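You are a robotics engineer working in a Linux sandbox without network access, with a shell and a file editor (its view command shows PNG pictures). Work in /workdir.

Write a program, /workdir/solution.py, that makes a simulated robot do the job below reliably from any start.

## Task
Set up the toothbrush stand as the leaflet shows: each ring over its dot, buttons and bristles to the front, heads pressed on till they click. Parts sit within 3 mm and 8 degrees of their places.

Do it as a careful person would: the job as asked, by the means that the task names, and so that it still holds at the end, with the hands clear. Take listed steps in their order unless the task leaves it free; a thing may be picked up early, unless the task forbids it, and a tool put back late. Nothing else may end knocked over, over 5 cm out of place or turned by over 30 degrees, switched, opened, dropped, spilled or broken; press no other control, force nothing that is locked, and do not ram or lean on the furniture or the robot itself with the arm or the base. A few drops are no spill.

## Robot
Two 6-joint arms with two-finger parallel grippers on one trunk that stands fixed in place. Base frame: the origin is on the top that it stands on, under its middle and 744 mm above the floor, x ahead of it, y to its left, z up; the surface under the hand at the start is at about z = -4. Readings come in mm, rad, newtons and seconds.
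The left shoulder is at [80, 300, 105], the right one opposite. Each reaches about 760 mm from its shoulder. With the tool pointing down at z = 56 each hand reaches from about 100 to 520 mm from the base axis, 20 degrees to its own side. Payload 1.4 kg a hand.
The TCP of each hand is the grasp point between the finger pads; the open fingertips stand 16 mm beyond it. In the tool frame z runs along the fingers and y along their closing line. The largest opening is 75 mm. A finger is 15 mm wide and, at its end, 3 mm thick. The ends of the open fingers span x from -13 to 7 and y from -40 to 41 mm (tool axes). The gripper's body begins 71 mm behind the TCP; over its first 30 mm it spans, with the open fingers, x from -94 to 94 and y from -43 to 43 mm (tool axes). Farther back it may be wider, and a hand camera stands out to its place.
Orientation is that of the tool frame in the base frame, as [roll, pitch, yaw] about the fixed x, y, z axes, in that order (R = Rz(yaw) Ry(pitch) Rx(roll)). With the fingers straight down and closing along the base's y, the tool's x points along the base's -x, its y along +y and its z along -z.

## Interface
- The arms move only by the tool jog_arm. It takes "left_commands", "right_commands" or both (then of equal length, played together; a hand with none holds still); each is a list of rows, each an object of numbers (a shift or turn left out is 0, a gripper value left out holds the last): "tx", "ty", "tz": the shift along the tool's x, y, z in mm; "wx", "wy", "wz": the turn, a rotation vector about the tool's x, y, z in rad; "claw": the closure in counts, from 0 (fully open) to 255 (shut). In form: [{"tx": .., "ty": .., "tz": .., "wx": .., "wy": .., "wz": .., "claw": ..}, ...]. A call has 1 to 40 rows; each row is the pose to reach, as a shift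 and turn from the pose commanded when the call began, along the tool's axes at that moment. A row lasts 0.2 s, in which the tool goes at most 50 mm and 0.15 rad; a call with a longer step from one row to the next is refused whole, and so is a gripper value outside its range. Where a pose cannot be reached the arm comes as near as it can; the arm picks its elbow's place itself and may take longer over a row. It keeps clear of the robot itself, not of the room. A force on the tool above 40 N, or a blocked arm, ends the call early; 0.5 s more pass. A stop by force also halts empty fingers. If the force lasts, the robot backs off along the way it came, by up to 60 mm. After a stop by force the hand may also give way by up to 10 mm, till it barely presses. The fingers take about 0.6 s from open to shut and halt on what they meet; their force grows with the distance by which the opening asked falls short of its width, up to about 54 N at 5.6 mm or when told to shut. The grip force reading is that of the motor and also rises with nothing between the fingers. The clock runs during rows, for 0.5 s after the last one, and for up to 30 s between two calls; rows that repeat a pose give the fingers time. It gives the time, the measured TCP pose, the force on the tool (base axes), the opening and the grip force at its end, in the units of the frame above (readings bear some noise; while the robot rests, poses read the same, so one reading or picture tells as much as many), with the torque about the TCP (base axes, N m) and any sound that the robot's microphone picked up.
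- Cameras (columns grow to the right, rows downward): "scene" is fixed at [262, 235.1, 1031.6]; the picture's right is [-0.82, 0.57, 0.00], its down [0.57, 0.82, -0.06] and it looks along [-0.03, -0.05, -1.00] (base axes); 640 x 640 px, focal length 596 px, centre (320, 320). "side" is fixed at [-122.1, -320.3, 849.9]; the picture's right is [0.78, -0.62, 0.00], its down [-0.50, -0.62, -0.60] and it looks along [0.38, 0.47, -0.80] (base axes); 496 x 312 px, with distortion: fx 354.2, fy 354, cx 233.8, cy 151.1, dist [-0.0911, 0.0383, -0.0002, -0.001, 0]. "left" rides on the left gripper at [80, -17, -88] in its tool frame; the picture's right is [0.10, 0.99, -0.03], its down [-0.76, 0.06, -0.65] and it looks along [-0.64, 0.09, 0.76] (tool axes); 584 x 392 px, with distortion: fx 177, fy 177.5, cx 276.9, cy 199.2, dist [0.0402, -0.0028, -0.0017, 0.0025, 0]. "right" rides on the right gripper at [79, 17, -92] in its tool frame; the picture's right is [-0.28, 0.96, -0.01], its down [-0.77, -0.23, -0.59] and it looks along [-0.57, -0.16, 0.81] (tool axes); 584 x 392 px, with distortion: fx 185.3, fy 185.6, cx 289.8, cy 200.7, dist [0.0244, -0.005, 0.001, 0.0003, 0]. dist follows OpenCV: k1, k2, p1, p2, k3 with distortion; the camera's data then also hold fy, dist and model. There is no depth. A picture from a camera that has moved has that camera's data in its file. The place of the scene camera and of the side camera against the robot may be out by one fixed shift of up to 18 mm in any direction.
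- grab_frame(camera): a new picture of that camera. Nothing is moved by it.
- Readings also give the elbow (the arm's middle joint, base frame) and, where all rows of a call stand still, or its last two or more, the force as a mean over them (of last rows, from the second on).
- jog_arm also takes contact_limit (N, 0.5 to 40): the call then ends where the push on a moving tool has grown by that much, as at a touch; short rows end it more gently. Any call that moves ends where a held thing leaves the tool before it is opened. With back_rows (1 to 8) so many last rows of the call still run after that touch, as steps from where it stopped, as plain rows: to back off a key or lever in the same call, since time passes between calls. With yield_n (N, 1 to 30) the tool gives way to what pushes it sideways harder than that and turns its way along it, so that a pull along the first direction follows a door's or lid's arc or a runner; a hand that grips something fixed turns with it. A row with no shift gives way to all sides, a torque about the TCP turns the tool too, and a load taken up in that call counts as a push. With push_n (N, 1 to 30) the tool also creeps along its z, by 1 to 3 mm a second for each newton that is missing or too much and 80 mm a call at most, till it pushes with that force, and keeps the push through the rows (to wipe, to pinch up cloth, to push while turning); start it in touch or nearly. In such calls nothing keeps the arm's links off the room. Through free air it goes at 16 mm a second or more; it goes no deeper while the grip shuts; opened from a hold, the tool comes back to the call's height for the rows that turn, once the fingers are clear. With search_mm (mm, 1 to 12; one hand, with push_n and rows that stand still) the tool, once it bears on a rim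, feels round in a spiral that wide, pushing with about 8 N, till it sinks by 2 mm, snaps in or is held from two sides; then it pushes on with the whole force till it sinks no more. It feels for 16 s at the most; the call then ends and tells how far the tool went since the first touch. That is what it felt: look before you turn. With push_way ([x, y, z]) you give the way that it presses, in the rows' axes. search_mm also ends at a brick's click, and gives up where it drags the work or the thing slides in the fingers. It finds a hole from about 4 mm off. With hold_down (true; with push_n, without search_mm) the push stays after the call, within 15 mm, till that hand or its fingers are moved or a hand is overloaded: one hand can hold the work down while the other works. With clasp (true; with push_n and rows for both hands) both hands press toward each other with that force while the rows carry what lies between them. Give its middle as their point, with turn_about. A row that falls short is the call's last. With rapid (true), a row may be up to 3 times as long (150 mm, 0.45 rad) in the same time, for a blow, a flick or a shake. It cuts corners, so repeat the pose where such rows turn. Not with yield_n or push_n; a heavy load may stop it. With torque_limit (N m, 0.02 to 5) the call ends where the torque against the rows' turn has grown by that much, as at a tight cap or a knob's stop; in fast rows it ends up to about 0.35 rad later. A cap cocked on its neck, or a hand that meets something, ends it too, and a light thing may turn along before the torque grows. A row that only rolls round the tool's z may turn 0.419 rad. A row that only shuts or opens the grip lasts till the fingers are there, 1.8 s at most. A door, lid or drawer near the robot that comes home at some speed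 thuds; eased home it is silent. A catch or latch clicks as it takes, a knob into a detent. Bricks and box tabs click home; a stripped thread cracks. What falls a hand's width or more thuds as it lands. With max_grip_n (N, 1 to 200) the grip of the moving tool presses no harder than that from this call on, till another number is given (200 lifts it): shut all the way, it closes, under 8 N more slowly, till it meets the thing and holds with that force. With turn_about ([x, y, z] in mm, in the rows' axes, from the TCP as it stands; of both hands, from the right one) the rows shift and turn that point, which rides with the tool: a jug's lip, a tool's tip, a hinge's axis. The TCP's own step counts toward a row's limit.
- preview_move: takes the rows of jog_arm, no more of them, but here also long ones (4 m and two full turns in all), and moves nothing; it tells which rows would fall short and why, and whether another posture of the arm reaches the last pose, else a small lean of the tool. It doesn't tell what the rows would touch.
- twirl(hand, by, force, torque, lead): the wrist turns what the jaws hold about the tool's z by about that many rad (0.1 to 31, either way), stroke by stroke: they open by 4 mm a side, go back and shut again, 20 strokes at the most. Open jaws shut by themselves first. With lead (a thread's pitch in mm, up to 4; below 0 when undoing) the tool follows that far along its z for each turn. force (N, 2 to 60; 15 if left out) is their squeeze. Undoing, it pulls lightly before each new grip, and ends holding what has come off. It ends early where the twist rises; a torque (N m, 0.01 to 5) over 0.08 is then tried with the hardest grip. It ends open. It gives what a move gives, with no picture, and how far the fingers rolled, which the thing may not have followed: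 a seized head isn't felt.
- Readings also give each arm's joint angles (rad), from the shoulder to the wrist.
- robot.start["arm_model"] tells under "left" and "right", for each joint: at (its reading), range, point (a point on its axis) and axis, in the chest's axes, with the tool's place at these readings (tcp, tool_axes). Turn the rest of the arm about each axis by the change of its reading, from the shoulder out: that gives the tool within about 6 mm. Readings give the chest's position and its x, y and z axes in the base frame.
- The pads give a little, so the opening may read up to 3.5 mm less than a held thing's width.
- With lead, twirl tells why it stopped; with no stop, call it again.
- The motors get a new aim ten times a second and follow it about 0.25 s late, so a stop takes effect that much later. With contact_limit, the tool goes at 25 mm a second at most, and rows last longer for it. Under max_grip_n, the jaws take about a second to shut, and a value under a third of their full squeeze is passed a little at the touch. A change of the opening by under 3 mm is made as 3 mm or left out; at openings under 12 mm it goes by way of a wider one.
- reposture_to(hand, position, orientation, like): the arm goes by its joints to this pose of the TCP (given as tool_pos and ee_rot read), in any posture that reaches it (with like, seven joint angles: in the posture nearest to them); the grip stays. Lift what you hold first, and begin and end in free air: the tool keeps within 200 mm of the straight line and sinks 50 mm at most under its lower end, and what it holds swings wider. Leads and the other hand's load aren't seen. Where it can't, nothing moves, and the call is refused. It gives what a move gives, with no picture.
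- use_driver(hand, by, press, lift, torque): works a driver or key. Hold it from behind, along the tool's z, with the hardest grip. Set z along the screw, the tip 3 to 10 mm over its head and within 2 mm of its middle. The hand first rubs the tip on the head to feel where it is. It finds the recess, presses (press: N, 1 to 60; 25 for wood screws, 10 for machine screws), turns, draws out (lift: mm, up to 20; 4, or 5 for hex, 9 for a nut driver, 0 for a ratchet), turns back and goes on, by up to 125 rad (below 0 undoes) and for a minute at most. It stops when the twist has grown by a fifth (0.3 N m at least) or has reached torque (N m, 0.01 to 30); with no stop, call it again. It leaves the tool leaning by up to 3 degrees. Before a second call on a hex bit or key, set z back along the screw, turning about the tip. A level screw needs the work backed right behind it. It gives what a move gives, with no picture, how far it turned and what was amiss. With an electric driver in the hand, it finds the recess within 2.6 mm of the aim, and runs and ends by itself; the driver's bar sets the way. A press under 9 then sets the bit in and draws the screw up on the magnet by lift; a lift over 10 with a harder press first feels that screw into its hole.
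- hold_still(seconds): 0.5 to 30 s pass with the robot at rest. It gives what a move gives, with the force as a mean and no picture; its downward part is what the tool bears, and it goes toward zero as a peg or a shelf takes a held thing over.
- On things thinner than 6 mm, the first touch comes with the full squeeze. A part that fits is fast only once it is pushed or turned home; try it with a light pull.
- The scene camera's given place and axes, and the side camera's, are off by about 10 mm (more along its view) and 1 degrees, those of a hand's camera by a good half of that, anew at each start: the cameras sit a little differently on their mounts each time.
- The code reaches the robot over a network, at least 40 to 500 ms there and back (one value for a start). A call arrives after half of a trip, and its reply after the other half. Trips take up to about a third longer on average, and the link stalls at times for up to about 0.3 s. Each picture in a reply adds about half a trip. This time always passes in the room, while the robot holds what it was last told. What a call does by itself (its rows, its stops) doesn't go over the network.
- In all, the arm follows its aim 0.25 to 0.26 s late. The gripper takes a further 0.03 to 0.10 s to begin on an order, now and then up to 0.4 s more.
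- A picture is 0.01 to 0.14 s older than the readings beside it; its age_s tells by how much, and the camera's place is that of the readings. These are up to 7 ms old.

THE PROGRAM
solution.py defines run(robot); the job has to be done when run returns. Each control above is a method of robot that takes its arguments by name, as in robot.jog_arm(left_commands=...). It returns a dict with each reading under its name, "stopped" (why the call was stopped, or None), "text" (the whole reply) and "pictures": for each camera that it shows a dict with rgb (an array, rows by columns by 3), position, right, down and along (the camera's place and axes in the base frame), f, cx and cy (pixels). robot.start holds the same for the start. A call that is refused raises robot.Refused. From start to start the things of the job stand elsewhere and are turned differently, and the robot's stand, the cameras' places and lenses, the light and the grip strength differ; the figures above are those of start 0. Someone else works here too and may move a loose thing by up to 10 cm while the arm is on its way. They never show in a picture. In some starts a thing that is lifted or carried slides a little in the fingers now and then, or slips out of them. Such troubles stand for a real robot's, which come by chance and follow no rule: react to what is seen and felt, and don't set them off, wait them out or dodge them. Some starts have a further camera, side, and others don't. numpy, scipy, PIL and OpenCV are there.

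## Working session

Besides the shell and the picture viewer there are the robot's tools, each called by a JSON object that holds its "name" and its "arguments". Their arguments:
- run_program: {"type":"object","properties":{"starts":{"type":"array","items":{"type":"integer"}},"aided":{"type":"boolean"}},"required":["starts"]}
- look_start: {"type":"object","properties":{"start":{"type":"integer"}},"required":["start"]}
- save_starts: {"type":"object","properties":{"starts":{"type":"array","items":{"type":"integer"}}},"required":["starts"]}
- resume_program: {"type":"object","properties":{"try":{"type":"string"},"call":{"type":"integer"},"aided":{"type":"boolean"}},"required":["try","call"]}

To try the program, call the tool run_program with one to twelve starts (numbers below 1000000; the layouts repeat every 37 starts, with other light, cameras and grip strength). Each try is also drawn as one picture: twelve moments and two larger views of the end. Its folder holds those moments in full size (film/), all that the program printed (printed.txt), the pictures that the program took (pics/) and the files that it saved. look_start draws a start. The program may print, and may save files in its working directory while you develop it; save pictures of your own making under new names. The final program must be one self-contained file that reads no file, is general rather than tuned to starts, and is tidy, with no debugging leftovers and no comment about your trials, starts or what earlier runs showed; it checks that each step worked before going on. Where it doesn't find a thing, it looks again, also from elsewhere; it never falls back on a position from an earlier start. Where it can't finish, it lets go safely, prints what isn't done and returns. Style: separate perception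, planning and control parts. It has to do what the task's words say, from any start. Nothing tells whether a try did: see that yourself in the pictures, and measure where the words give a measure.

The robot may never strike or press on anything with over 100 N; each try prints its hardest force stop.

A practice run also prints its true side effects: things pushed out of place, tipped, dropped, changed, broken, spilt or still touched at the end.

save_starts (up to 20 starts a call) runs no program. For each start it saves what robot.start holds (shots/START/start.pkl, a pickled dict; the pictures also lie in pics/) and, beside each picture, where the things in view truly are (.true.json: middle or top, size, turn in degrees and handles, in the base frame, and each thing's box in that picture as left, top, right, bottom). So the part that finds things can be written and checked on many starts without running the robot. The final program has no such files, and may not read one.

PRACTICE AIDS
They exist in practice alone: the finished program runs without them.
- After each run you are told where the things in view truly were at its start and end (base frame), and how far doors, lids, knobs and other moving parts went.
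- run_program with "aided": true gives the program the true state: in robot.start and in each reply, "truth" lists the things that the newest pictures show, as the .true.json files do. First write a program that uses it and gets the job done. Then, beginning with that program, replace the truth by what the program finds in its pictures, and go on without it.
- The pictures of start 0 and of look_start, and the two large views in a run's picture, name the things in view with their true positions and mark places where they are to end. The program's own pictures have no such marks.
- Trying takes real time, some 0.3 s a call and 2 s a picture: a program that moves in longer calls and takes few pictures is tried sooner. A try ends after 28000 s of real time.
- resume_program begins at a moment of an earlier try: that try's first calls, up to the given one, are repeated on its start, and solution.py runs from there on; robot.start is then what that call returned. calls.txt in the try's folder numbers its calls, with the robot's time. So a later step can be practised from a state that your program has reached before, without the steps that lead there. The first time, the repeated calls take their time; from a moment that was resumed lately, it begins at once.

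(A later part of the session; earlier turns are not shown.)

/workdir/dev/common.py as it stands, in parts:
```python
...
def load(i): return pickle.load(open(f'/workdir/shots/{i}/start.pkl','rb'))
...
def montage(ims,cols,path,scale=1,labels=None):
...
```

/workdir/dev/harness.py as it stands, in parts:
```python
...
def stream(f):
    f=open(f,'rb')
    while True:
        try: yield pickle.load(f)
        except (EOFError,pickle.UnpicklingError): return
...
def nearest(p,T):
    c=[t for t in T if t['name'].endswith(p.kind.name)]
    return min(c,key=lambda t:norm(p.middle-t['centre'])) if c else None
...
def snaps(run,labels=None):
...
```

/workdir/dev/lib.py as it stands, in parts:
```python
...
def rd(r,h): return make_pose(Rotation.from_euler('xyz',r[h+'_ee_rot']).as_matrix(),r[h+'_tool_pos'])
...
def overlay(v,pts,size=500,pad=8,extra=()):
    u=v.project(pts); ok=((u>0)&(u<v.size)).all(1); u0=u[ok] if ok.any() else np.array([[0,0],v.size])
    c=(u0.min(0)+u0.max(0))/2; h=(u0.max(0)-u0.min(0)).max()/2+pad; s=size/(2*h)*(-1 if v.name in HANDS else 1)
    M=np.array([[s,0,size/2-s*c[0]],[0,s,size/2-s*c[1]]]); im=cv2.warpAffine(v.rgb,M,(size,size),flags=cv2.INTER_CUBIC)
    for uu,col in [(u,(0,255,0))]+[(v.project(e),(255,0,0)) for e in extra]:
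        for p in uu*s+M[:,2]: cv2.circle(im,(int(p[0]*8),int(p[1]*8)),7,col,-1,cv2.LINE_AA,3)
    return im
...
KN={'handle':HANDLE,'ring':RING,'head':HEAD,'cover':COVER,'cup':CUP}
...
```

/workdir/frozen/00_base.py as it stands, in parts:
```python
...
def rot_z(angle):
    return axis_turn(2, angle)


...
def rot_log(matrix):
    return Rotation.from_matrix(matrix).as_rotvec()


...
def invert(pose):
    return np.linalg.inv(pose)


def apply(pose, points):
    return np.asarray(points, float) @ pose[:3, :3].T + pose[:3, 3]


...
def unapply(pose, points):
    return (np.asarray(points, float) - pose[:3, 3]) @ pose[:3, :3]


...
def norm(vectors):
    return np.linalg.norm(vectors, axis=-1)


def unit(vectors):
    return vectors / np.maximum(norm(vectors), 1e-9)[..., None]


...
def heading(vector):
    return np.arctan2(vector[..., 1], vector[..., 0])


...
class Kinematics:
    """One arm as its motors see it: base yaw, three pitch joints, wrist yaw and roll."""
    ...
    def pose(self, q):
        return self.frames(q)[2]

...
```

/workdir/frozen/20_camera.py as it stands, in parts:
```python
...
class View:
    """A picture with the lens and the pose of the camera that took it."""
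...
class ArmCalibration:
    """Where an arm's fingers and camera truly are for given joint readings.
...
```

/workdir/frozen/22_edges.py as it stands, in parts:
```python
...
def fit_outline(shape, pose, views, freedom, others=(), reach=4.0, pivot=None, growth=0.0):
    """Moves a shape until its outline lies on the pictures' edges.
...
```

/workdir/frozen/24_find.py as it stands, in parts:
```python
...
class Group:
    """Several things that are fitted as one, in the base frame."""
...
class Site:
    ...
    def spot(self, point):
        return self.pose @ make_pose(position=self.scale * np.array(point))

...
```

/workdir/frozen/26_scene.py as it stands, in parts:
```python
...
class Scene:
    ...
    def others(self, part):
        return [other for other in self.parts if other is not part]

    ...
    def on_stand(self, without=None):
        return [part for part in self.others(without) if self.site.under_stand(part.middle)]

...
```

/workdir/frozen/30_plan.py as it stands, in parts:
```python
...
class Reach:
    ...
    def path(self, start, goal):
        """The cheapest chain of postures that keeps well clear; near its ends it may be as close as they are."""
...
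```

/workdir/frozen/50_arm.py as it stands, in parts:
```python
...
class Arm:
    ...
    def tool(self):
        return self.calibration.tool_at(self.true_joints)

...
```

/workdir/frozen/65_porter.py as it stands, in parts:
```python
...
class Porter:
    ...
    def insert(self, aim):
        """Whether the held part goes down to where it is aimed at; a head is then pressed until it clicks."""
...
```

View /workdir/pics/a.png

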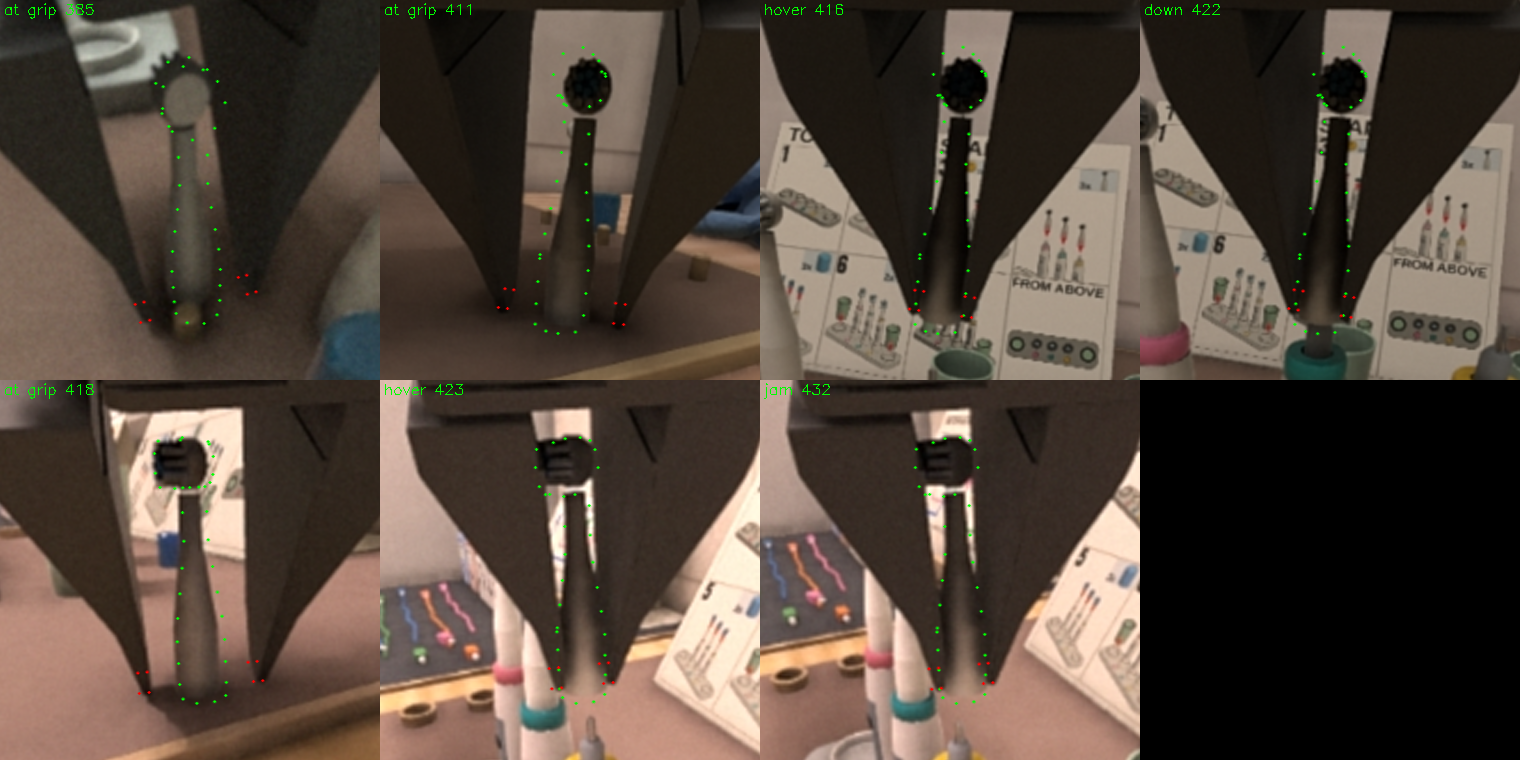

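```bash
cd /workdir; cat > dev/t101.py <<'E'
"collects the tour pictures and the calibration of each recorded run"
from harness import *
class Got(BaseException): pass
def grab(run):
    f=f'/workdir/dev/cache/tour_{run}.pkl'
    if os.path.exists(f): return
    C=stream(f'/workdir/runs/{run}/calls.pkl'); s=next(C)
    for e in stream(f'/workdir/runs/{run}/snaps.pkl'):
        if e['label']=='survey': break
    pickle.dump((s,e['views'],e['truth']),open(f,'wb'))
def tour(run):
    grab(run); s,D,T=pickle.load(open(f'/workdir/dev/cache/tour_{run}.pkl','rb')); V=[]
    for d in D:
        v=View.__new__(View); v.__dict__.update(d); v.blocked=np.unpackbits(v.blocked)[:v.rgb.size//3].reshape(v.rgb.shape[:2])>0; V.append(v)
    cal={h:ArmCalibration(Kinematics(s,h),invert(rd(s,h))@View(h,s['pictures'][h]).pose) for h in HANDS}
    return s,V,cal,T
RUNS=sorted({r.split('start')[1]:r for r in sorted(os.path.basename(os.path.dirname(f)) for f in glob.glob('/workdir/runs/0[23]*/snaps.pkl') if os.path.getsize(f)>1e7 and int(f.split('/')[-2][:3])>=23)}.values())
if __name__=='__main__':
    for run in RUNS:
        s,V,cal,T=tour(run); o=run
        for h in HANDS:
            v=[v for v in V if v.name==h][0]; m=None
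            for l,n,W,S,p,T in snaps(run,('examine','watch')):
                for w in W:
                    if w.name==h: m=invert(w.tool)@w.pose
                if m is not None: break
            if m is None: continue
            e=invert(cal[h].stated_mount)@m; o+=f' | {e[:3,3].round(1)} {(rot_log(e[:3,:3])*1e3).round()} f{v.focal[0]:.0f}'
        print(o,flush=True)
E
python dev/t101.py
```

```text
024_start1 | [-1.1  0.2  5.9] [-3. -2.  1.] f232 | [ 6.6 -2.7  9.9] [-2. -3. -7.] f205
024_start5 | [ 1.4 -0.2 16.3] [ 1. -2. -7.] f183 | [ 0.8 -1.2  6.3] [6. 1. 5.] f203
024_start6 | [ -0.3  -2.  -14. ] [-1. -7. -2.] f225 | [ 2.8 -3.6 -1.9] [10.  5.  3.] f186
025_start0 | [-0.3 -5.3  1.1] [11. -3. -7.] f177 | [ -1.2   0.3 -11. ] [5. 5. 6.] f185
025_start3 | [ 3.4  3.5 17.8] [-9.  5. -6.] f206 | [-3.  -9.4  3.5] [-4.  2. -2.] f220
026_start2 | [-5.8 -0.4 16.3] [ 4. -5.  3.] f223 | [ 0.7  0.9 -2.7] [ 4. -3. -6.] f184
026_start56 | [2.6 0.3 8.1] [ 4.  7. -1.] f232 | [ 1.1 -2.1 -4.9] [-0.  1. -1.] f185
026_start9 | [-4.6 -5.7 -1.5] [ 4. -4.  0.] f186 | [-3.8  0.2 -4.9] [-4. -2. -0.] f215
027_start11 | [-0.3 -1.3 -0.8] [ 4. -9.  2.] f211 | [-2.6  4.3 11.3] [-0. -9. -6.] f175
027_start14 | [-5.8 -0.4 -6.9] [ 1. -9.  3.] f220 | [-2.4 -2.9 -8.3] [-10.  -1.   4.] f208
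027_start4 | [-6.4  1.3  1.1] [-2. -7. -6.] f238 | [ 1.6  1.7 -0.3] [-1. -3. -2.] f215
027_start50 | [ 4.3 -2.7  4.1] [-4. 11.  1.] f251
027_start7 | [-3.4  7.8  5.2] [ -5. -10.  -2.] f194 | [-1.9 -1.3  1. ] [ 2. -1.  1.] f194
027_start8 | [ 3.3 -5.3  6.4] [  4. -22.  19.] f198 | [ 1.2  0.1 13.7] [ 4.  6. -4.] f196
028_start15 | [-2.7 -4.9 -3.8] [-1. -2.  0.] f227 | [  0.2  -4.2 -10.6] [0. 3. 8.] f207
028_start16 | [-8.1  4.8 -3.6] [  4. -16.  -6.] f208 | [ -0.2  -3.  -11.3] [-7.  2.  1.] f178
028_start18 | [-3.1  1.5 13.9] [ 7. -5.  5.] f214 | [-2.7 -0.3 -0.4] [ 8. -2. -3.] f215
028_start19 | [ 0.6 -1.8 -1.4] [-5. -1.  1.] f226 | [-2.2 -0.9  1.1] [ 4. -5. -2.] f216
028_start21 | [-7.3 -0.8 17.1] [-1. -8. -0.] f214 | [-1.2  1.1 -2.6] [-1. -1.  2.] f221
028_start22 | [-4.1 -5.5 -0.6] [4. 6. 2.] f198 | [ 6.1  4.4 -5.9] [2. 2. 2.] f188
028_start24 | [-1.8 -0.3  0.3] [ 9. -1.  1.] f179 | [-0.3 -2.9 11.1] [ 7.  2. -8.] f196
028_start25 | [-0.2 -4.7 -0.2] [10.  4.  5.] f225 | [-3.9  5.2  8.2] [-1. -2.  7.] f189
028_start27 | [-0.4  2.6 11.7] [-1. -7.  2.] f189 | [ 9.2 -2.2  0. ] [ 3.  5. -5.] f216
028_start30 | [-1.6 -5.5 16.4] [ 3.  1. -1.] f218 | [ 4.2 -4.2  4.4] [-5.  8.  7.] f192
030_start54 | [-4.7 -1.5 17.3] [-3. -3.  3.] f201 | [ 0.9 -8.1  2.6] [-0.  4.  4.] f176
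030_start63 | [-1.2  0.8  8.1] [-2.  4.  6.] f216 | [-4.8 -1.3 -4.7] [  2. -11.  -7.] f193
```

```bash
cd /workdir; cat > dev/t102.py <<'E'
from t101 import *
def fingerviews(run):
    f=f'/workdir/dev/cache/fing_{run}.pkl'
    if not os.path.exists(f):
        s,V,cal,T=tour(run); out={}
        for h in HANDS:
            m=None
            for l,n,W,S,p,T in snaps(run,('examine','watch')):
                for w in W:
                    if w.name==h: m=invert(w.tool)@w.pose
                if m is not None: break
            if m is None: continue
            a=View(h,s['pictures'][h]); a.pose=m; a.opening=s[h+'_gripper_width']
            W=[v for v in V if v.name==h]; b=copy.copy(a); b.rgb=np.uint8(np.mean([v.rgb for v in W],0)); b.opening=np.mean([v.opening for v in W])
            out[h]=[a.__dict__,b.__dict__]
        pickle.dump(out,open(f,'wb'))
    out=pickle.load(open(f,'rb'))
    for h in out:
        V=[]
        for d in out[h]: v=View.__new__(View); v.__dict__.update(d); V.append(v)
        yield h,V
if __name__=='__main__':
    ims=[];L=[]
    for run in RUNS:
        for h,V in fingerviews(run):
            if run in('030_start54','028_start25','024_start1'):
              for v in V:
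                print(run,h,v.opening)
                for s in (1,-1):
                    tips=np.array([(x,s*(v.opening/2+y),16) for x in(-3,5) for y in (0,3)]); mid=np.array([(x,s*(v.opening/2+y),-9) for x in(-30,6) for y in (0,7.5)])
                    ims.append(overlay(v,tips,190,30,[mid])); L.append(run[9:]+h[0])
    montage(ims,8,'a.png',1,L)
E
python dev/t102.py
```

```text
024_start1 left 75.0
024_start1 left 14.699999999999998
024_start1 right 75.0
024_start1 right 14.400000000000002
028_start25 left 75.0
028_start25 left 13.800000000000002
028_start25 right 75.0
028_start25 right 14.300000000000006
030_start54 left 74.9
030_start54 left 14.300000000000002
030_start54 right 74.9
030_start54 right 14.0
```

View /workdir/pics/a.png

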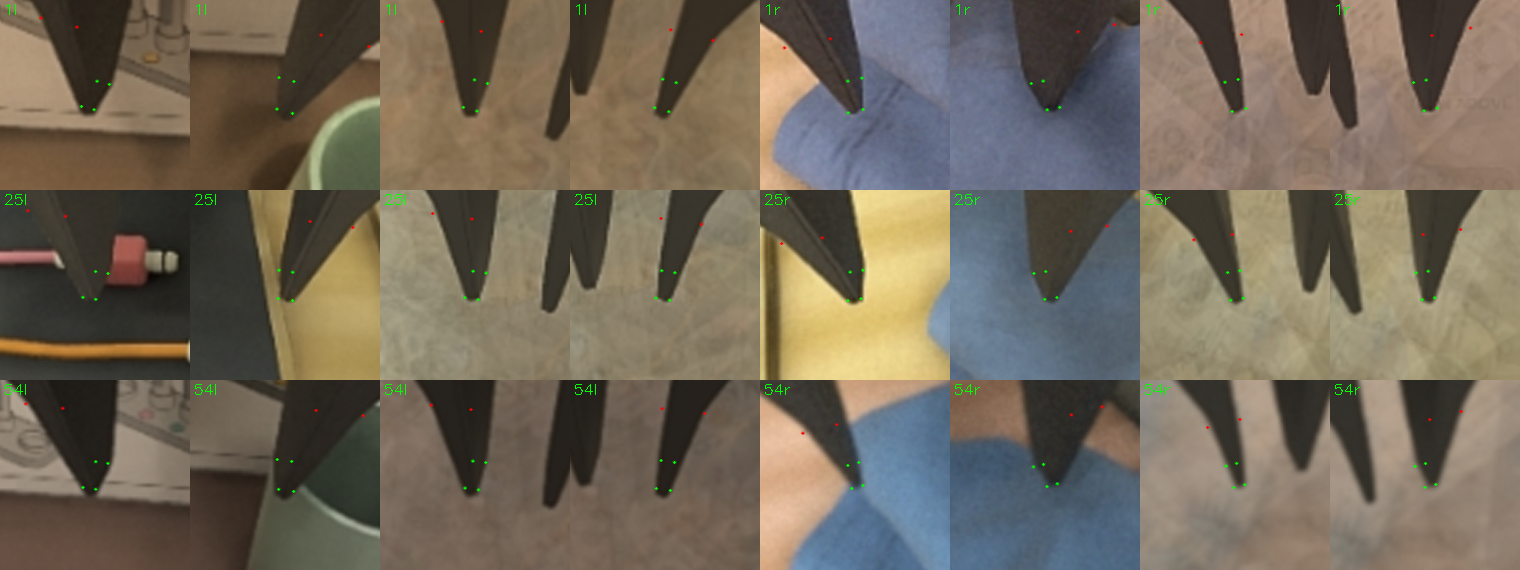

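```bash
cd /workdir; cat src/22_edges.py; sed -n 60,150p src/05_things.py; python - <<'E'
import sys; sys.path.insert(0,'dev')
from harness import *
for l,n,V,S,p,T in snaps('030_start54',('hover',)):
    print([t for t in T if 'stand' in t['name'] or 'handle' in t['name']][:2]); break
E
```

```text
# ======================================================================================
# Perception: fitting outlines to the edges in pictures
# ======================================================================================

def find_edges(view, points, outward, reach):
    """Looks across projected outline points for the nearest strong edge.

    Returns how many pixels outward each edge lies, the directions of the search and a weight for each.
    """
    pixels = view.project(points)
    along = unit(view.project(points + 0.1 * np.cross(unit(points - view.eye), outward)) - pixels)
    across = along[:, ::-1] * [1, -1]
    steps = np.arange(-np.ceil(2 * reach) - 2, np.ceil(2 * reach) + 3) / 2
    line = pixels[:, None] + steps[:, None] * across[:, None]
    strips = view.sample(view.levels, np.hstack([line + side * along[:, None] for side in (-0.8, 0, 0.8)]))
    profile = strips.reshape(len(points), 3, len(steps), 3).mean(1)
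    slope = norm(profile[:, 2:] - profile[:, :-2])
    before, here, after, steps = slope[:, :-2], slope[:, 1:-1], slope[:, 2:], steps[2:-2]
    score = np.sqrt(here) * ((here >= before) & (here > after)) * np.exp(-0.5 * (steps / reach) ** 2)
    pick = np.arange(len(points)), score.argmax(1)
    before, here, after = before[pick], here[pick], after[pick]
    offset = steps[pick[1]] + np.clip(0.25 * (after - before) / np.maximum(2 * here - before - after, 1e-6), -0.3, 0.3)
    return offset, across, (score[pick] > 0) * np.clip((here - 4) / 12, 0, 1)


def open_to_view(view, points, others):
    """Which points the picture shows, clear of the robot and of other things."""
    seen = view.shows(view.project(points)) & (unapply(view.pose, points)[..., 2] > 20)
    for other in others:
        if seen.any():
            seen[seen] = ~other.hides(view.eye, points[seen])
    return seen


@dataclass
class Fit:
    """A fitted pose, the growth in size, the share of the outline that lies on edges, and the share in view."""
    pose: np.ndarray
    growth: float
    support: float
    seen: float


def fit_outline(shape, pose, views, freedom, others=(), reach=4.0, pivot=None, growth=0.0):
    """Moves a shape until its outline lies on the pictures' edges.

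    The columns of freedom are the likely errors of the pose: shifts and turns about the pivot.
    Each picture may be out by a small shift of its own, and all edges by a common swell.
    """
    pivot = apply(pose, shape.middle) if pivot is None else pivot
    size = freedom.shape[1]
    values = np.zeros(size + 2 + 2 * len(views))

    def current():
        motion = freedom @ values[:size]
        return shifted(turned_about(pivot, motion[3:]) @ pose, motion[:3]), pivot + motion[:3], 1 + growth * values[size]

    for span in np.maximum(reach * 0.72 ** np.arange(8), 1.5):
        moved, centre, grown = current()
        normal, pull = np.eye(len(values)), -values.copy()
        on_edge = in_view = best_share = 0.0
        for k, view in enumerate(views):
            points, outward = shape.outline(unapply(moved, view.eye))
            points, outward = apply(moved, grown * points), outward @ moved[:3, :3].T
            seen = open_to_view(view, points, others)
            if seen.sum() < 5:
                continue
            points, outward, pixel = points[seen], outward[seen], view.pixel_size(centre)
            offsets, across, weights = find_edges(view, points, outward, span)
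            gradient = ((view.project(points[:, None] + 0.1 * np.eye(3)) - view.project(points)[:, None])
                        * across[:, None]).sum(2) / 0.1
            slopes = np.zeros((len(points), len(values)))
            slopes[:, :size] = np.hstack([gradient, np.cross(points - centre, gradient)]) @ freedom
            slopes[:, size] = growth * (gradient * (points - moved[:3, 3])).sum(1)
            slopes[:, size + 1] = 0.2
            slopes[:, size + 2 + 2 * k:size + 4 + 2 * k] = across * view.doubt / pixel
            errors = offsets - slopes[:, size + 1:] @ values[size + 1:]
            worth = min(1.0, 1.2 / pixel) ** 2
            on_edge += worth * ((weights > 0.15) & (abs(errors) < max(0.8, 0.7 / pixel))).sum()
            in_view, best_share = in_view + worth * len(points), max(best_share, seen.mean())
            weights = worth * weights / (1 + (errors / (0.35 * span)) ** 2) / 0.8 ** 2
            normal += slopes.T @ (slopes * weights[:, None])
            pull += slopes.T @ (weights * errors)
        values += np.linalg.solve(normal, pull)
    moved, _, grown = current()
    return Fit(moved, grown, on_edge / max(in_view, 1e-6), best_share)
        first, second = ((creases[:, 2:] * sight[:, None]).sum(2) > 0.02 * norm(sight)[:, None]).T
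        outward = unit(np.cross(creases[:, 1], sight)) * np.where(second, 1, -1)[:, None]
        points, directions = [creases[first != second, 0]], [outward[first != second]]
        centres, axes, radii, slopes, _ = np.hsplit(self.discs, [3, 6, 7, 8])
        rise = ((eye - centres) * axes).sum(1, keepdims=True)
        level = eye - centres - rise * axes
        cosine = (radii + slopes * rise) / np.maximum(norm(level), 1e-6)[:, None]
        grazed = abs(cosine[:, 0]) < 1
        for side in (-1, 1):
            radial = cosine * unit(level) + side * np.sqrt(abs(1 - cosine ** 2)) * np.cross(axes, unit(level))
            points.append((centres + radii * radial)[grazed])
            directions.append(unit(radial - slopes * axes)[grazed])
        points, directions = np.vstack(points), np.vstack(directions)
        seen = ~self.hides(eye, points + 0.6 * directions, 0.0, behind=not marks)
        return points[seen], directions[seen]

    def hides(self, eye, points, margin, behind=False):
        """Which lines of sight pass through the thing, before their points or also behind them."""
        centres, axes, (radii, slopes, halves) = self.discs[:, :3] - eye, self.discs[:, 3:6], self.discs[:, 6:].T
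        rays = unit(points - eye)
        climb, height, ahead = rays @ axes.T + 1e-9, (centres * axes).sum(1), rays @ centres.T
        nearest = (ahead - climb * height) / np.maximum(1 - climb ** 2, 1e-9)
        nearest = np.clip(nearest, height / climb - halves / abs(climb), height / climb + halves / abs(climb))
        radial = nearest ** 2 - 2 * nearest * ahead + (centres ** 2).sum(1) - (nearest * climb - height) ** 2
        inside = radial < (radii + slopes * (nearest * climb - height) + margin) ** 2
        return (inside & (nearest > 0) & (behind | (nearest < norm(points - eye)[:, None]))).any(1)

    def rims(self, count=12):
        """Points around each disc."""
        centres, axes, radii = self.discs[:, None, :3], self.discs[:, None, 3:6], self.discs[:, None, 6:7]
        sideways, angles = np.array([0.0, 1.0, 0.0]), around(count)[:, None]
        return centres + radii * (np.cos(angles) * sideways + np.sin(angles) * np.cross(axes, sideways))


@dataclass(frozen=True)
class Kind:
    """A sort of part. Its frame has its origin under its foot, z up and x to its front."""
    name: str
    profile: tuple
    plainest: float
    keyed: bool = False
    taper: float = 0.0

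    @property
    def radius(self):
        return max(radius for radius, _ in self.profile)


HANDLE = Kind("handle", ((12.0, 0), (13.6, 2), (13.6, 98), (11.0, 125), (4.3, 125), (4.3, 142), (1.3, 147),
                         (1.3, 153.5)), 110, keyed=True)
RING = Kind("ring", ((9.3, 0), (10.4, 1.2), (10.4, 7.8), (9.3, 9)), 8)
HEAD = Kind("head", ((7.7, 0), (7.4, 22), (3.5, 47), (3.3, 62)), 66, keyed=True)
COVER = Kind("cover", ((11.6, 0), (11.6, 26.8), (11.0, 27.8)), 26)
CUP = Kind("cup", ((21.6, 0), (27.1, 77.5)), 60, taper=0.071)
BRUSH, BRUSH_HEIGHT = ((5.0, -4), (6.3, -3), (6.3, 2.1), (5.6, 2.1), (5.6, 8.8)), 67.5
CIRCLE_MARKS = {RING: ((5.1, 9, 1), (5.1, 0, -1)), COVER: ((11.5, 27.3, 1), (11.5, 27.3, -1)), CUP: ((24.9, 77.5, 1),)}
PANEL_HEIGHTS, PANEL_ANGLE = (36, 103), 0.645

PLATE, PLATE_CORNER, PLATE_TOP = ((28, 0), (28, 15), (26, 18)), (22, 134), 18
DOTS, DOT_RADIUS = np.array([(30, 56 * k, PLATE_TOP) for k in (-1, 0, 1)]), 10.3
SOCKETS, SOCKET_SIZE = np.array([(-11.4, 56 * k, PLATE_TOP) for k in (-1, 0, 1)]), (18.5, 22)
CUP_SEATS, CUP_SEAT_SIZE = np.array([(0, 126 * k, PLATE_TOP) for k in (-1, 1)]), (27.5, 8)
PEGS_FROM_BOARD_CORNER, PEG_SIZE = np.array([(-57 - 75 * k, -45, 0) for k in range(3)]), (4.5, 10)


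@functools.cache
def part_shape(kind, scale):
    shape = Shape(scale)
    shape.add_round(kind.profile)
    if kind is HEAD:
        shape.add_round(BRUSH, rot_y(np.pi / 2), BRUSH_HEIGHT * UP)
    for radius, height, facing in CIRCLE_MARKS.get(kind, ()):
        angles = around(int(10 + 2 * radius))
        shape.add_mark(circle(radius, height, angles), circle(facing, 0, angles + np.pi / 2), facing * UP)
    if kind is HANDLE:
        arc = np.linspace(-0.8, 0.8, 7) * PANEL_ANGLE
        for side, height in zip((-1, 1), PANEL_HEIGHTS):
            shape.add_mark(circle(kind.radius, np.linspace(*PANEL_HEIGHTS, 24)[1:-1], side * PANEL_ANGLE),
                           side * UP, circle(1, 0, side * PANEL_ANGLE))
            shape.add_mark(circle(kind.radius, height, arc), circle(-side, 0, arc + np.pi / 2), circle(1, 0, arc))
    return shape


@functools.cache
def stand_shape(scale):
    shape = Shape(scale)
    angles = around(32)
    signs = np.sign(circle(1, 0, angles))
    along = np.linspace(-0.97, 0.97, 40)
    centres = np.vstack([signs] + [np.c_[0 * along + side, along, 0 * along] for side in (1, -1)]
                        + [np.c_[along, 0 * along + side, 0 * along][::3] for side in (1, -1)])
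[{'name': 'toothbrush handle', 'centre': [164.0, 502.0, 81.0], 'size': [27.0, 27.0, 152.0], 'yaw': 130.0, 'tilt': 0, 'foot_top_z': [6.0, 157.0]}, {'name': 'toothbrush handle', 'centre': [237.0, 513.0, 81.0], 'size': [27.0, 27.0, 152.0], 'yaw': -114.0, 'tilt': 0, 'foot_top_z': [6.0, 157.0]}]
```

```bash
cd /workdir; cat > dev/t103.py <<'E'
"pairs of (at grip, hover) with the truth"
from harness import *
ALL=sorted(os.path.basename(os.path.dirname(f)) for f in glob.glob('/workdir/runs/0[23]*/snaps.pkl') if os.path.getsize(f)>1e7 and int(f.split('/')[-2][:3])>=23)
def stand_truth(run):
    ts=[t for e in stream(f'/workdir/runs/{run}/snaps.pkl') for t in e['truth'] if t['name']=='toothbrush stand']
    return ts
def pairs(run):
    f=f'/workdir/runs/pairs_{run}/snaps.pkl'
    if not os.path.exists(f):
        os.makedirs(os.path.dirname(f),exist_ok=True); out=open(f,'wb'); g=None; st=None
        for e in stream(f'/workdir/runs/{run}/snaps.pkl'):
            st=next((t for t in e['truth'] if t['name']=='toothbrush stand'),st)
            if e['label']=='at grip': g=e
            if e['label']=='hover' and g:
                e['truth']=list(e['truth'])+[st]*bool(st); pickle.dump(g,out); pickle.dump(e,out); g=None
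        out.close()
    it=snaps('pairs_'+run)
    for g in it: yield g,next(it)
def true_rel(S,q,T):
    "true offset of the held part from its seat, and the believed seat's middle"
    site=S.site; s=site.scale; t=nearest(q,T)
    if t is None or norm(q.middle-t['centre'])>25: return None
    R=site.pose[:3,:3]; loc=unapply(site.pose,q.middle)/s
    z={HANDLE:95,RING:147.3,HEAD:188.5,COVER:214,CUP:57.3}[q.kind]; x={HANDLE:-11.6,RING:-11.6,HEAD:-9.8,COVER:-10.6,CUP:0}[q.kind]
    y=126*np.sign(loc[1]) if q.kind is CUP else 56*np.round(loc[1]/56); seat=site.spot((x,y,z))[:3,3]
    if q.kind in(HANDLE,CUP):
        c=[u for u in T if u['name']=='toothbrush stand']
        if not c: return None
        true=np.array(c[0]['centre'])+rot_z(np.radians(c[0]['yaw']-90))@(s*np.array([x,y,z-20]))
    else:
        c=[u for u in T if u['name'].endswith('handle') and norm((u['centre']-seat)[:2])<12]
        if not c: return None
        true=np.array(c[0]['centre'])+R@(s*np.array([x+11.6,0,z-95]))
    return np.array(t['centre'])-true,seat,t
if __name__=='__main__':
    k=int(sys.argv[1]); out=[]
    for run in ALL[k::2]:
        for (l,n,(g,),Sg,p,Tg),(l2,n2,(h,),S,q,T) in pairs(run):
            r=true_rel(S,q,T); tg=nearest(p,Tg)
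            if r is None or tg is None: continue
            rel,seat,t=r; g.doubt=h.doubt=.05
            carried=h.tool@invert(g.tool); taken=carried@p.pose
            row=dict(run=run,n=n2,kind=q.kind.name,lying=p.lying,rel=rel,seat=seat,mid=q.middle,pose=q.pose,taken=taken,tilt=t['tilt'],ray=unit(q.pose[:3,3]-h.eye),y=h.tool[:3,1],R=carried[:3,:3],dpick=p.middle-tg['centre'],dhover=q.middle-t['centre'])
            f=fit_outline(p.shape,p.pose,[g],3*np.eye(6,3),Sg.others(p),5); row['g']=(f.pose-p.pose)[:3,3],f.support,f.seen
            for d in (1.3,3):
                foot=q.pose[:3,3]; f=fit_outline(Group(S.site,S.on_stand(q)),np.eye(4),[h],np.diag([d,d,d,.003,.003,.003]),[q],2+d,foot); row['t',d]=apply(f.pose,foot)-foot,f.support,f.seen
            out.append(row)
    pickle.dump(out,open(f'/workdir/dev/cache/rel{k}.pkl','wb')); print(len(out))
E
(python dev/t103.py 0 & python dev/t103.py 1; wait) 2>&1 | tail
```

```text
242
262
```

```bash
cd /workdir; cat > dev/t104.py <<'E'
from harness import *
D=[r for k in(0,1) for r in pickle.load(open(f'/workdir/dev/cache/rel{k}.pkl','rb'))]
def frame(r): return rot_z(heading(r['ray'])).T
def err(r,wg,wgr,d,wt,wtr,least=.4):
    sg=r['R']@r['g'][0]*(r['g'][1]>least); ray=r['ray']; sg=wg*sg+(wgr-wg)*(sg@ray)*ray; sg=sg-(sg@r['y'])*r['y']
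    st=r['t',d][0]*(r['t',d][1]>.4); st=wt*st+(wtr-wt)*(st@ray)*ray
    return frame(r)@(r['mid']+sg-r['seat']-st-r['rel'])
if __name__=='__main__':
  for kind in KN:
    R=[r for r in D if r['kind']==kind and not r['lying'] and r['tilt']<4 and norm((r['taken']-r['pose'])[:3,3])<5 and norm(r['dhover']-r['dpick'])<7]
    print(kind,len(R),'support',np.percentile([r['g'][1] for r in R],[2,10,50]),'seen',np.percentile([r['g'][2] for r in R],[2,10,50]))
    for a in ((0,0,1.3,0,0),(0,0,1.3,1,.5),(0,0,1.3,1,1),(1,1,3,1,1),(1,1,1.3,1,1),(1,.5,1.3,1,.5),(1,.5,3,1,.5),(1,0,3,1,0),(.5,.3,3,.8,.3)):
        e=np.array([err(r,*a) for r in R]); print('   ',a,'mean',e.mean(0),'sd',e.std(0),'hor 90/98/max',np.percentile(norm(e[:,:2]),[90,98,100]))
E
python dev/t104.py
```

```text
handle 141 support [0.64 0.72 0.85] seen [0.58 0.69 0.85]
    (0, 0, 1.3, 0, 0) mean [ 0.07 -0.12 -0.59] sd [1.08 0.92 0.9 ] hor 90/98/max [2.05 2.56 5.18]
    (0, 0, 1.3, 1, 0.5) mean [-0.34  0.06 -0.57] sd [1.19 0.69 0.85] hor 90/98/max [2.13 3.02 5.56]
    (0, 0, 1.3, 1, 1) mean [-0.6   0.06 -0.33] sd [1.32 0.69 0.92] hor 90/98/max [2.32 3.63 6.01]
    (1, 1, 3, 1, 1) mean [ 0.14 -0.05 -0.1 ] sd [1.89 0.7  1.09] hor 90/98/max [2.94 4.61 7.83]
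    (1, 1, 1.3, 1, 1) mean [ 0.25 -0.05 -0.2 ] sd [1.82 0.69 1.05] hor 90/98/max [2.83 4.5  7.49]
    (1, 0.5, 1.3, 1, 0.5) mean [ 0.31 -0.02 -0.26] sd [1.49 0.68 0.98] hor 90/98/max [2.3  3.65 6.62]
    (1, 0.5, 3, 1, 0.5) mean [ 0.25 -0.02 -0.21] sd [1.52 0.69 0.98] hor 90/98/max [2.4  3.61 6.8 ]
    (1, 0, 3, 1, 0) mean [ 0.37 -0.   -0.32] sd [1.32 0.68 1.17] hor 90/98/max [1.98 3.28 6.18]
    (0.5, 0.3, 3, 0.8, 0.3) mean [ 0.1  -0.02 -0.46] sd [1.18 0.67 0.82] hor 90/98/max [1.88 2.68 5.54]
ring 99 support [0.93 0.95 0.97] seen [1. 1. 1.]
    (0, 0, 1.3, 0, 0) mean [-0.49 -0.21  0.3 ] sd [1.01 0.77 0.68] hor 90/98/max [2.09 2.76 3.06]
    (0, 0, 1.3, 1, 0.5) mean [-0.71  0.08  0.39] sd [1.04 0.54 0.75] hor 90/98/max [2.25 3.05 3.33]
    (0, 0, 1.3, 1, 1) mean [-0.92  0.08  0.52] sd [1.22 0.54 0.91] hor 90/98/max [2.46 3.62 4.61]
    (1, 1, 3, 1, 1) mean [-2.93  0.28  1.73] sd [1.4  0.61 1.  ] hor 90/98/max [4.56 6.04 6.35]
    (1, 1, 1.3, 1, 1) mean [-2.91  0.28  1.71] sd [1.38 0.61 0.98] hor 90/98/max [4.48 5.96 6.19]
    (1, 0.5, 1.3, 1, 0.5) mean [-1.76  0.18  0.9 ] sd [1.04 0.57 0.7 ] hor 90/98/max [3.01 4.04 4.54]
    (1, 0.5, 3, 1, 0.5) mean [-1.77  0.18  0.92] sd [1.04 0.57 0.71] hor 90/98/max [3.02 4.04 4.56]
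    (1, 0, 3, 1, 0) mean [-0.6   0.07  0.11] sd [0.94 0.55 0.6 ] hor 90/98/max [1.95 2.68 3.09]
    (0.5, 0.3, 3, 0.8, 0.3) mean [-1.25  0.08  0.68] sd [0.98 0.54 0.61] hor 90/98/max [2.59 3.13 3.66]
head 96 support [0.72 0.83 0.9 ] seen [0.81 0.96 1.  ]
    (0, 0, 1.3, 0, 0) mean [ 0.4  -0.44 -0.28] sd [1.39 1.14 0.91] hor 90/98/max [2.77 4.   5.6 ]
    (0, 0, 1.3, 1, 0.5) mean [ 0.24 -0.4  -0.02] sd [1.35 0.86 0.85] hor 90/98/max [2.43 3.41 4.95]
    (0, 0, 1.3, 1, 1) mean [ 0.02 -0.4   0.08] sd [1.45 0.86 0.9 ] hor 90/98/max [2.52 4.36 4.71]
    (1, 1, 3, 1, 1) mean [ 1.51 -0.28 -0.3 ] sd [1.84 0.79 0.84] hor 90/98/max [3.82 5.09 7.51]
    (1, 1, 1.3, 1, 1) mean [ 1.58 -0.28 -0.36] sd [1.78 0.8  0.83] hor 90/98/max [3.73 5.32 7.56]
    (1, 0.5, 1.3, 1, 0.5) mean [ 1.08 -0.33 -0.13] sd [1.36 0.81 0.83] hor 90/98/max [2.99 3.81 5.05]
    (1, 0.5, 3, 1, 0.5) mean [ 1.05 -0.33 -0.08] sd [1.39 0.81 0.83] hor 90/98/max [3.02 3.79 5.02]
    (1, 0, 3, 1, 0) mean [ 0.6  -0.39  0.13] sd [1.32 0.84 0.97] hor 90/98/max [2.53 3.66 4.45]
    (0.5, 0.3, 3, 0.8, 0.3) mean [ 0.79 -0.37 -0.15] sd [1.3  0.84 0.74] hor 90/98/max [2.74 3.73 3.91]
cover 79 support [0.62 0.71 0.83] seen [0.91 1.   1.  ]
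    (0, 0, 1.3, 0, 0) mean [-0.33  0.14 -0.66] sd [1.11 0.73 0.84] hor 90/98/max [2.04 2.9  3.21]
    (0, 0, 1.3, 1, 0.5) mean [-0.31  0.11 -0.55] sd [1.07 0.52 0.83] hor 90/98/max [1.85 2.87 3.07]
    (0, 0, 1.3, 1, 1) mean [-0.32  0.11 -0.53] sd [1.21 0.52 0.89] hor 90/98/max [1.98 3.03 3.59]
    (1, 1, 3, 1, 1) mean [ 0.53  0.16 -0.26] sd [2.25 0.54 0.98] hor 90/98/max [4.22 4.96 6.06]
    (1, 1, 1.3, 1, 1) mean [ 0.49  0.17 -0.26] sd [2.2  0.54 0.97] hor 90/98/max [4.21 4.82 6.04]
    (1, 0.5, 1.3, 1, 0.5) mean [ 0.2   0.15 -0.16] sd [1.33 0.51 0.77] hor 90/98/max [2.31 2.85 3.34]
    (1, 0.5, 3, 1, 0.5) mean [ 0.22  0.14 -0.15] sd [1.34 0.51 0.78] hor 90/98/max [2.34 2.9  3.34]
    (1, 0, 3, 1, 0) mean [-0.09  0.12 -0.04] sd [1.03 0.51 0.74] hor 90/98/max [1.74 2.58 3.12]
    (0.5, 0.3, 3, 0.8, 0.3) mean [-0.01  0.13 -0.38] sd [1.09 0.49 0.71] hor 90/98/max [1.95 2.4  3.04]
cup 52 support [0.8  0.86 0.92] seen [0.86 0.88 0.91]
    (0, 0, 1.3, 0, 0) mean [-0.03 -0.08  0.08] sd [0.9  1.11 0.85] hor 90/98/max [2.31 3.05 3.19]
    (0, 0, 1.3, 1, 0.5) mean [-0.11  0.01 -0.14] sd [0.98 0.89 0.85] hor 90/98/max [2.05 2.51 2.54]
    (0, 0, 1.3, 1, 1) mean [-0.02  0.01 -0.16] sd [1.07 0.89 0.89] hor 90/98/max [2.11 2.65 2.84]
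    (1, 1, 3, 1, 1) mean [ 0.23 -0.06 -0.21] sd [0.9  0.9  0.72] hor 90/98/max [1.81 2.4  2.68]
    (1, 1, 1.3, 1, 1) mean [ 0.34 -0.05 -0.24] sd [0.83 0.9  0.76] hor 90/98/max [1.9  2.43 2.68]
    (1, 0.5, 1.3, 1, 0.5) mean [ 0.18 -0.05 -0.05] sd [0.71 0.88 0.73] hor 90/98/max [1.55 2.18 2.65]
    (1, 0.5, 3, 1, 0.5) mean [ 0.12 -0.06 -0.07] sd [0.75 0.88 0.68] hor 90/98/max [1.61 2.24 2.66]
    (1, 0, 3, 1, 0) mean [ 0.01 -0.06  0.06] sd [0.77 0.86 0.81] hor 90/98/max [1.68 2.35 2.64]
    (0.5, 0.3, 3, 0.8, 0.3) mean [-0.   -0.05 -0.09] sd [0.77 0.88 0.7 ] hor 90/98/max [1.62 2.3  2.67]
```

```bash
cd /workdir; cat > dev/t105.py <<'E'
from t104 import *
ok=lambda r:not r['lying'] and r['tilt']<4 and norm((r['taken']-r['pose'])[:3,3])<5 and norm(r['dhover']-r['dpick'])<7
def feats(r):
    F=frame(r); sg=r['R']@r['g'][0]; sg=sg-(sg@r['y'])*r['y']; return np.r_[(F@sg)[[0,2]],(F@r['t',1.3][0])[[0,2]],1]
for kind in KN:
    R=[r for r in D if r['kind']==kind and ok(r)]; X=np.array([feats(r) for r in R]); e=np.array([err(r,0,0,1.3,0,0) for r in R])[:,[0,2]]
    c=np.linalg.lstsq(X,-e)[0]; print(kind,'x:',c[:,0],'z:',c[:,1],'sd',e.std(0),(e+X@c).std(0),'max',abs(e+X@c).max(0),'| feat mean',X.mean(0)[:4],'sd',X.std(0)[:4],'ray z %.2f'%np.mean([r['ray'][2] for r in R]))
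for r in D:
    e=err(r,0,0,1.3,1,.5)
    if ok(r) and (r['run']=='030_start54' or r['kind']=='head' and norm(e)>2.8): print(r['run'],r['n'],r['kind'],'now',e,'raw',err(r,0,0,1.3,0,0),'f',feats(r)[:4],'new',err(r,.8,.3,1.3,.8,.3),'tilt',r['tilt'])
E
python dev/t105.py; grep -h -B1 "down white head" runs/02[3-8]*/log.txt runs/030*/log.txt | grep lower | tr -d '[]' | awk '{print $6}' | sort -n | awk '{a[NR]=$1}END{for(i=0;i<=20;i++)printf "%s ",a[int(i*(NR-1)/20)+1]; print NR}'
```

```text
handle x: [ 0.16 -0.4  -0.15 -0.1  -0.08] z: [ 0.01  0.32 -0.18 -0.48  0.54] sd [1.08 0.9 ] [1.01 0.81] max [4.24 3.87] | feat mean [ 0.84  0.12  0.66 -0.26] sd [1.6  0.7  0.86 0.66] ray z -0.72
ring x: [ 0.4   0.37 -0.4  -0.46  0.91] z: [ 0.19  0.36 -0.27 -0.48 -0.34] sd [1.01 0.68] [0.94 0.61] max [2.6  1.47] | feat mean [-1.99  1.19  0.43 -0.22] sd [0.79 0.81 0.78 0.76] ray z -0.58
head x: [ 0.27  0.09 -0.51 -0.21 -0.66] z: [-0.07  0.63 -0.09 -0.57  0.49] sd [1.39 0.91] [1.29 0.7 ] max [4.49 3.28] | feat mean [ 1.56 -0.44  0.38 -0.36] sd [1.55 0.62 0.85 0.76] ray z -0.39
cover x: [ 0.11  0.06 -0.46 -0.43  0.17] z: [ 0.17  0.56 -0.18 -0.58  0.29] sd [1.11 0.84] [1.02 0.67] max [2.89 1.93] | feat mean [ 0.8   0.29 -0.01 -0.13] sd [2.01 0.78 0.78 0.72] ray z -0.35
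cup x: [ 0.63  0.33 -0.36  0.   -0.18] z: [ 0.08  0.65  0.06 -0.98  0.17] sd [0.9  0.85] [0.65 0.66] max [1.73 1.93] | feat mean [ 0.35 -0.07 -0.02  0.24] sd [1.   0.95 0.69 0.54] ray z -0.66
024_start0 525 head now [ 2.93 -0.58 -1.81] raw [ 3.91  0.6  -2.15] f [-0.59 -0.01  1.84 -0.88] new [ 3.03 -0.39 -2.13] tilt 3
025_start0 329 head now [ 2.   -0.59  2.52] raw [ 2.08 -0.8   1.73] f [ 5.75 -1.67  0.39 -0.9 ] new [ 3.88 -0.87  1.96] tilt 1
026_start2 373 head now [-3.23 -0.81  0.81] raw [-2.59 -0.79 -0.86] f [ 0.51 -0.17  1.67 -1.95] new [-2.74 -0.79  0.35] tilt 1
030_start63 423 head now [-4.77 -1.29 -1.57] raw [-4.83 -2.83 -0.8 ] f [ 3.63  0.05 -0.4   0.94] new [-3.34 -1.42 -0.66] tilt 1
024_start1 683 head now [1.79 0.08 2.85] raw [ 1.95 -0.25  2.62] f [-2.65 -0.31  0.39 -0.38] new [0.58 0.14 1.96] tilt 1
024_start5 414 head now [ 1.42 -2.52 -0.15] raw [ 0.88 -1.69  0.01] f [ 0.28 -0.31 -1.03  0.42] new [ 1.26 -2.34 -0.22] tilt 1
024_start7 445 head now [-1.98  2.31 -0.67] raw [-1.57  2.36 -1.  ] f [ 2.78  0.4   0.8  -0.68] new [-0.3   2.15  0.14] tilt 0
025_start4 1115 head now [ 2.66 -0.81 -1.34] raw [ 2.4  -1.1  -0.93] f [ 2.   -0.06 -0.63  0.55] new [ 3.2  -0.77 -0.92] tilt 1
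026_start4 483 head now [ 2.43 -1.08 -1.  ] raw [ 3.07 -2.4  -1.58] f [ 1.15  0.61  1.38 -0.86] new [ 3.2  -1.26 -0.52] tilt 1
028_start15 410 head now [3.19 1.04 0.16] raw [ 3.74  2.18 -0.03] f [ 0.44 -0.01  1.11 -0.32] new [3.47 1.28 0.16] tilt 0
028_start24 383 head now [-1.47 -2.07  1.38] raw [-1.08 -0.9   0.95] f [-0.82 -0.49  0.88 -0.65] new [-1.72 -1.91  0.76] tilt 0
030_start54 95 handle now [-2.98 -0.11 -1.07] raw [-0.74 -0.59 -1.16] f [ 3.9   0.92  3.36 -1.25] new [ 0.06 -0.52  0.21] tilt 1
030_start54 129 handle now [ 0.25  1.43 -1.42] raw [ 0.68  1.13 -2.42] f [ 0.15  1.31  0.79 -2.04] new [ 0.7  1.3 -1.3] tilt 1
030_start54 157 handle now [-2.13 -1.3  -0.66] raw [-0.55 -1.23 -0.01] f [ 2.6  -0.42  2.24  0.12] new [-0.5  -1.42 -0.25] tilt 1
030_start54 191 handle now [-2.58  0.59 -1.24] raw [-1.36 -0.03 -1.48] f [ 3.65  0.2   1.93 -0.98] new [-0.07  0.21 -0.43] tilt 1
030_start54 225 ring now [-3.17  0.47 -0.3 ] raw [-1.91  1.71 -1.4 ] f [-1.43  1.55  2.68 -1.9 ] new [-2.95  0.76  0.08] tilt 0
030_start54 258 ring now [-2.16 -1.05  0.25] raw [-1.38 -0.53 -0.72] f [-1.57  1.58  1.76 -1.67] new [-2.17 -0.9   0.54] tilt 1
030_start54 292 ring now [-0.97 -0.75  2.15] raw [-0.6  -1.04  1.38] f [-2.85 -0.51  0.99 -1.12] new [-2.07 -0.65  0.97] tilt 1
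030_start54 327 head now [-1.05  0.3   1.24] raw [-0.05 -0.77  0.87] f [ 5.12 -1.18  1.98 -0.81] new [ 1.09 -0.11  1.19] tilt 0
030_start54 416 head now [-3.76  0.76 -0.63] raw [-2.87  0.8  -1.03] f [ 2.73 -1.    1.77 -0.79] new [-2.44  0.65 -1.04] tilt 0
-0.43 -0.28 0.05 0.25 0.33 0.41 0.56 0.61 0.66 0.8 0.9 0.97 1.03 1.15 1.23 1.29 1.5 1.72 2.21 2.75 3.65 100
```

```bash
cd /workdir; grep -h "in hand" runs/02[5-8]*/log.txt runs/030*/log.txt | awk '{print $5,$(NF-1),$NF}' | sort | uniq -c; grep "in hand" runs/02[5-8]*/log.txt runs/030*/log.txt | grep "True$" | sed 's/runs.//; s/.log.txt//; s/in hand [a-z]* //; s/\[[-0-9 ]*\] y[-0-9]* //; s/_start/_/' | cut -c1-90
```

```text
    107 cover False False
      4 cover False True
     33 cup False False
     12 cup False True
     86 handle False False
      3 handle False True
      3 handle True True
     62 head False False
      7 head False True
     68 ring False False
      1 ring False True
026_2:586 cup t1 s0.00 {d[-0.1  1.6  1.6] t1} 0.94 False True
026_56:669 cup t1 s0.81 {d[-1.1  0.5  2.7] t1} 0.90 False True
026_7:437 cover t8 s0.88 {d[-1.4  1.7  1.5] t11} 1.00 False True
027_11:132 handle t0 s0.46 {d[-1.   1.6 -8.5] dy-1 t1} 0.89 False True
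027_14:185 handle t1 s0.67 {d[ 1.  -0.6 12.8] dy-0 t2} 0.92 True True
027_14:187 handle t4 s0.65 {d[0.6 2.9 6.4] dy-4 t2} 0.87 False True
027_4:644 cover t1 s0.77 {d[-0.3 -0.9  0.9] t0} 0.95 False True
027_7:1108 cover t6 s0.83 {d[ 0.1 -0.6  3.5] t180} 0.96 False True
027_7:1254 cover t7 s0.00 {d[-1.1  0.9  2.6] t179} 1.00 False True
027_8:100 handle t26 s0.77 {d[0.3 8.1 3.1] dy-111 t24} 0.77 True True
027_8:319 handle t1 s0.74 {d[  0.4   0.4 -12.3] dy-43 t1} 0.90 False True
027_8:1236 cup t8 s0.96 {d[-1.5  4.5  1. ] t4} 1.00 False True
028_15:139 handle t6 s0.54 {d[-3.3 -1.4 -3.8] dy4 t9} 0.97 True True
028_18:412 ring t0 s0.91 {d[-1.8  0.9  2. ] t0} 0.97 False True
028_18:770 cup t1 s0.72 {d[-0.2 -0.1  2. ] t2} 0.94 False True
028_18:938 cup t14 s0.97 {d[8.2 4.3 0.2] t1} 1.00 False True
028_18:949 cup t7 s0.87 {d[ 6.1  3.4 -0.7] t15} 0.94 False True
028_18:961 cup t3 s0.96 {d[6.5 4.7 0. ] t9} 1.00 False True
028_18:975 cup t7 s0.80 {d[ 4.4  2.2 -0.9] t13} 0.95 False True
028_18:986 cup t3 s0.94 {d[ 6.6  4.4 -0.6] t9} 0.98 False True
028_18:995 cup t11 s0.88 {d[2.1 2.6 1. ] t12} 0.97 False True
028_18:999 cup t4 s0.94 {d[-0.4  3.8  0.2] t1} 1.00 False True
028_19:704 cup t0 s0.65 {d[-0.7  1.5  1.7] t0} 1.00 False True
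030_54:327 head t3 s0.00 {d[-0.5  0.7  1. ] dy0 t0} 1.00 False True
030_54:448 head t8 s0.60 {d[ 0.3  0.6 -5.9] dy0 t1} 0.94 False True
030_54:457 head t7 s0.00 {d[-3.   2.3  1.5] dy-2 t6} 1.00 False True
030_54:461 head t4 s0.00 {d[ 0.1 -1.4  2. ] dy-1 t1} 1.00 False True
030_63:423 head t7 s0.00 {d[-0.6 -5.6  0.3] dy1 t1} 1.00 False True
030_63:434 head t28 s0.00 {d[2.6 9.5 4.2] dy-1 t7} 1.00 False True
030_63:439 head t21 s0.00 {d[ 0.4  0.7 -0.1] dy-2 t21} 1.00 False True
```

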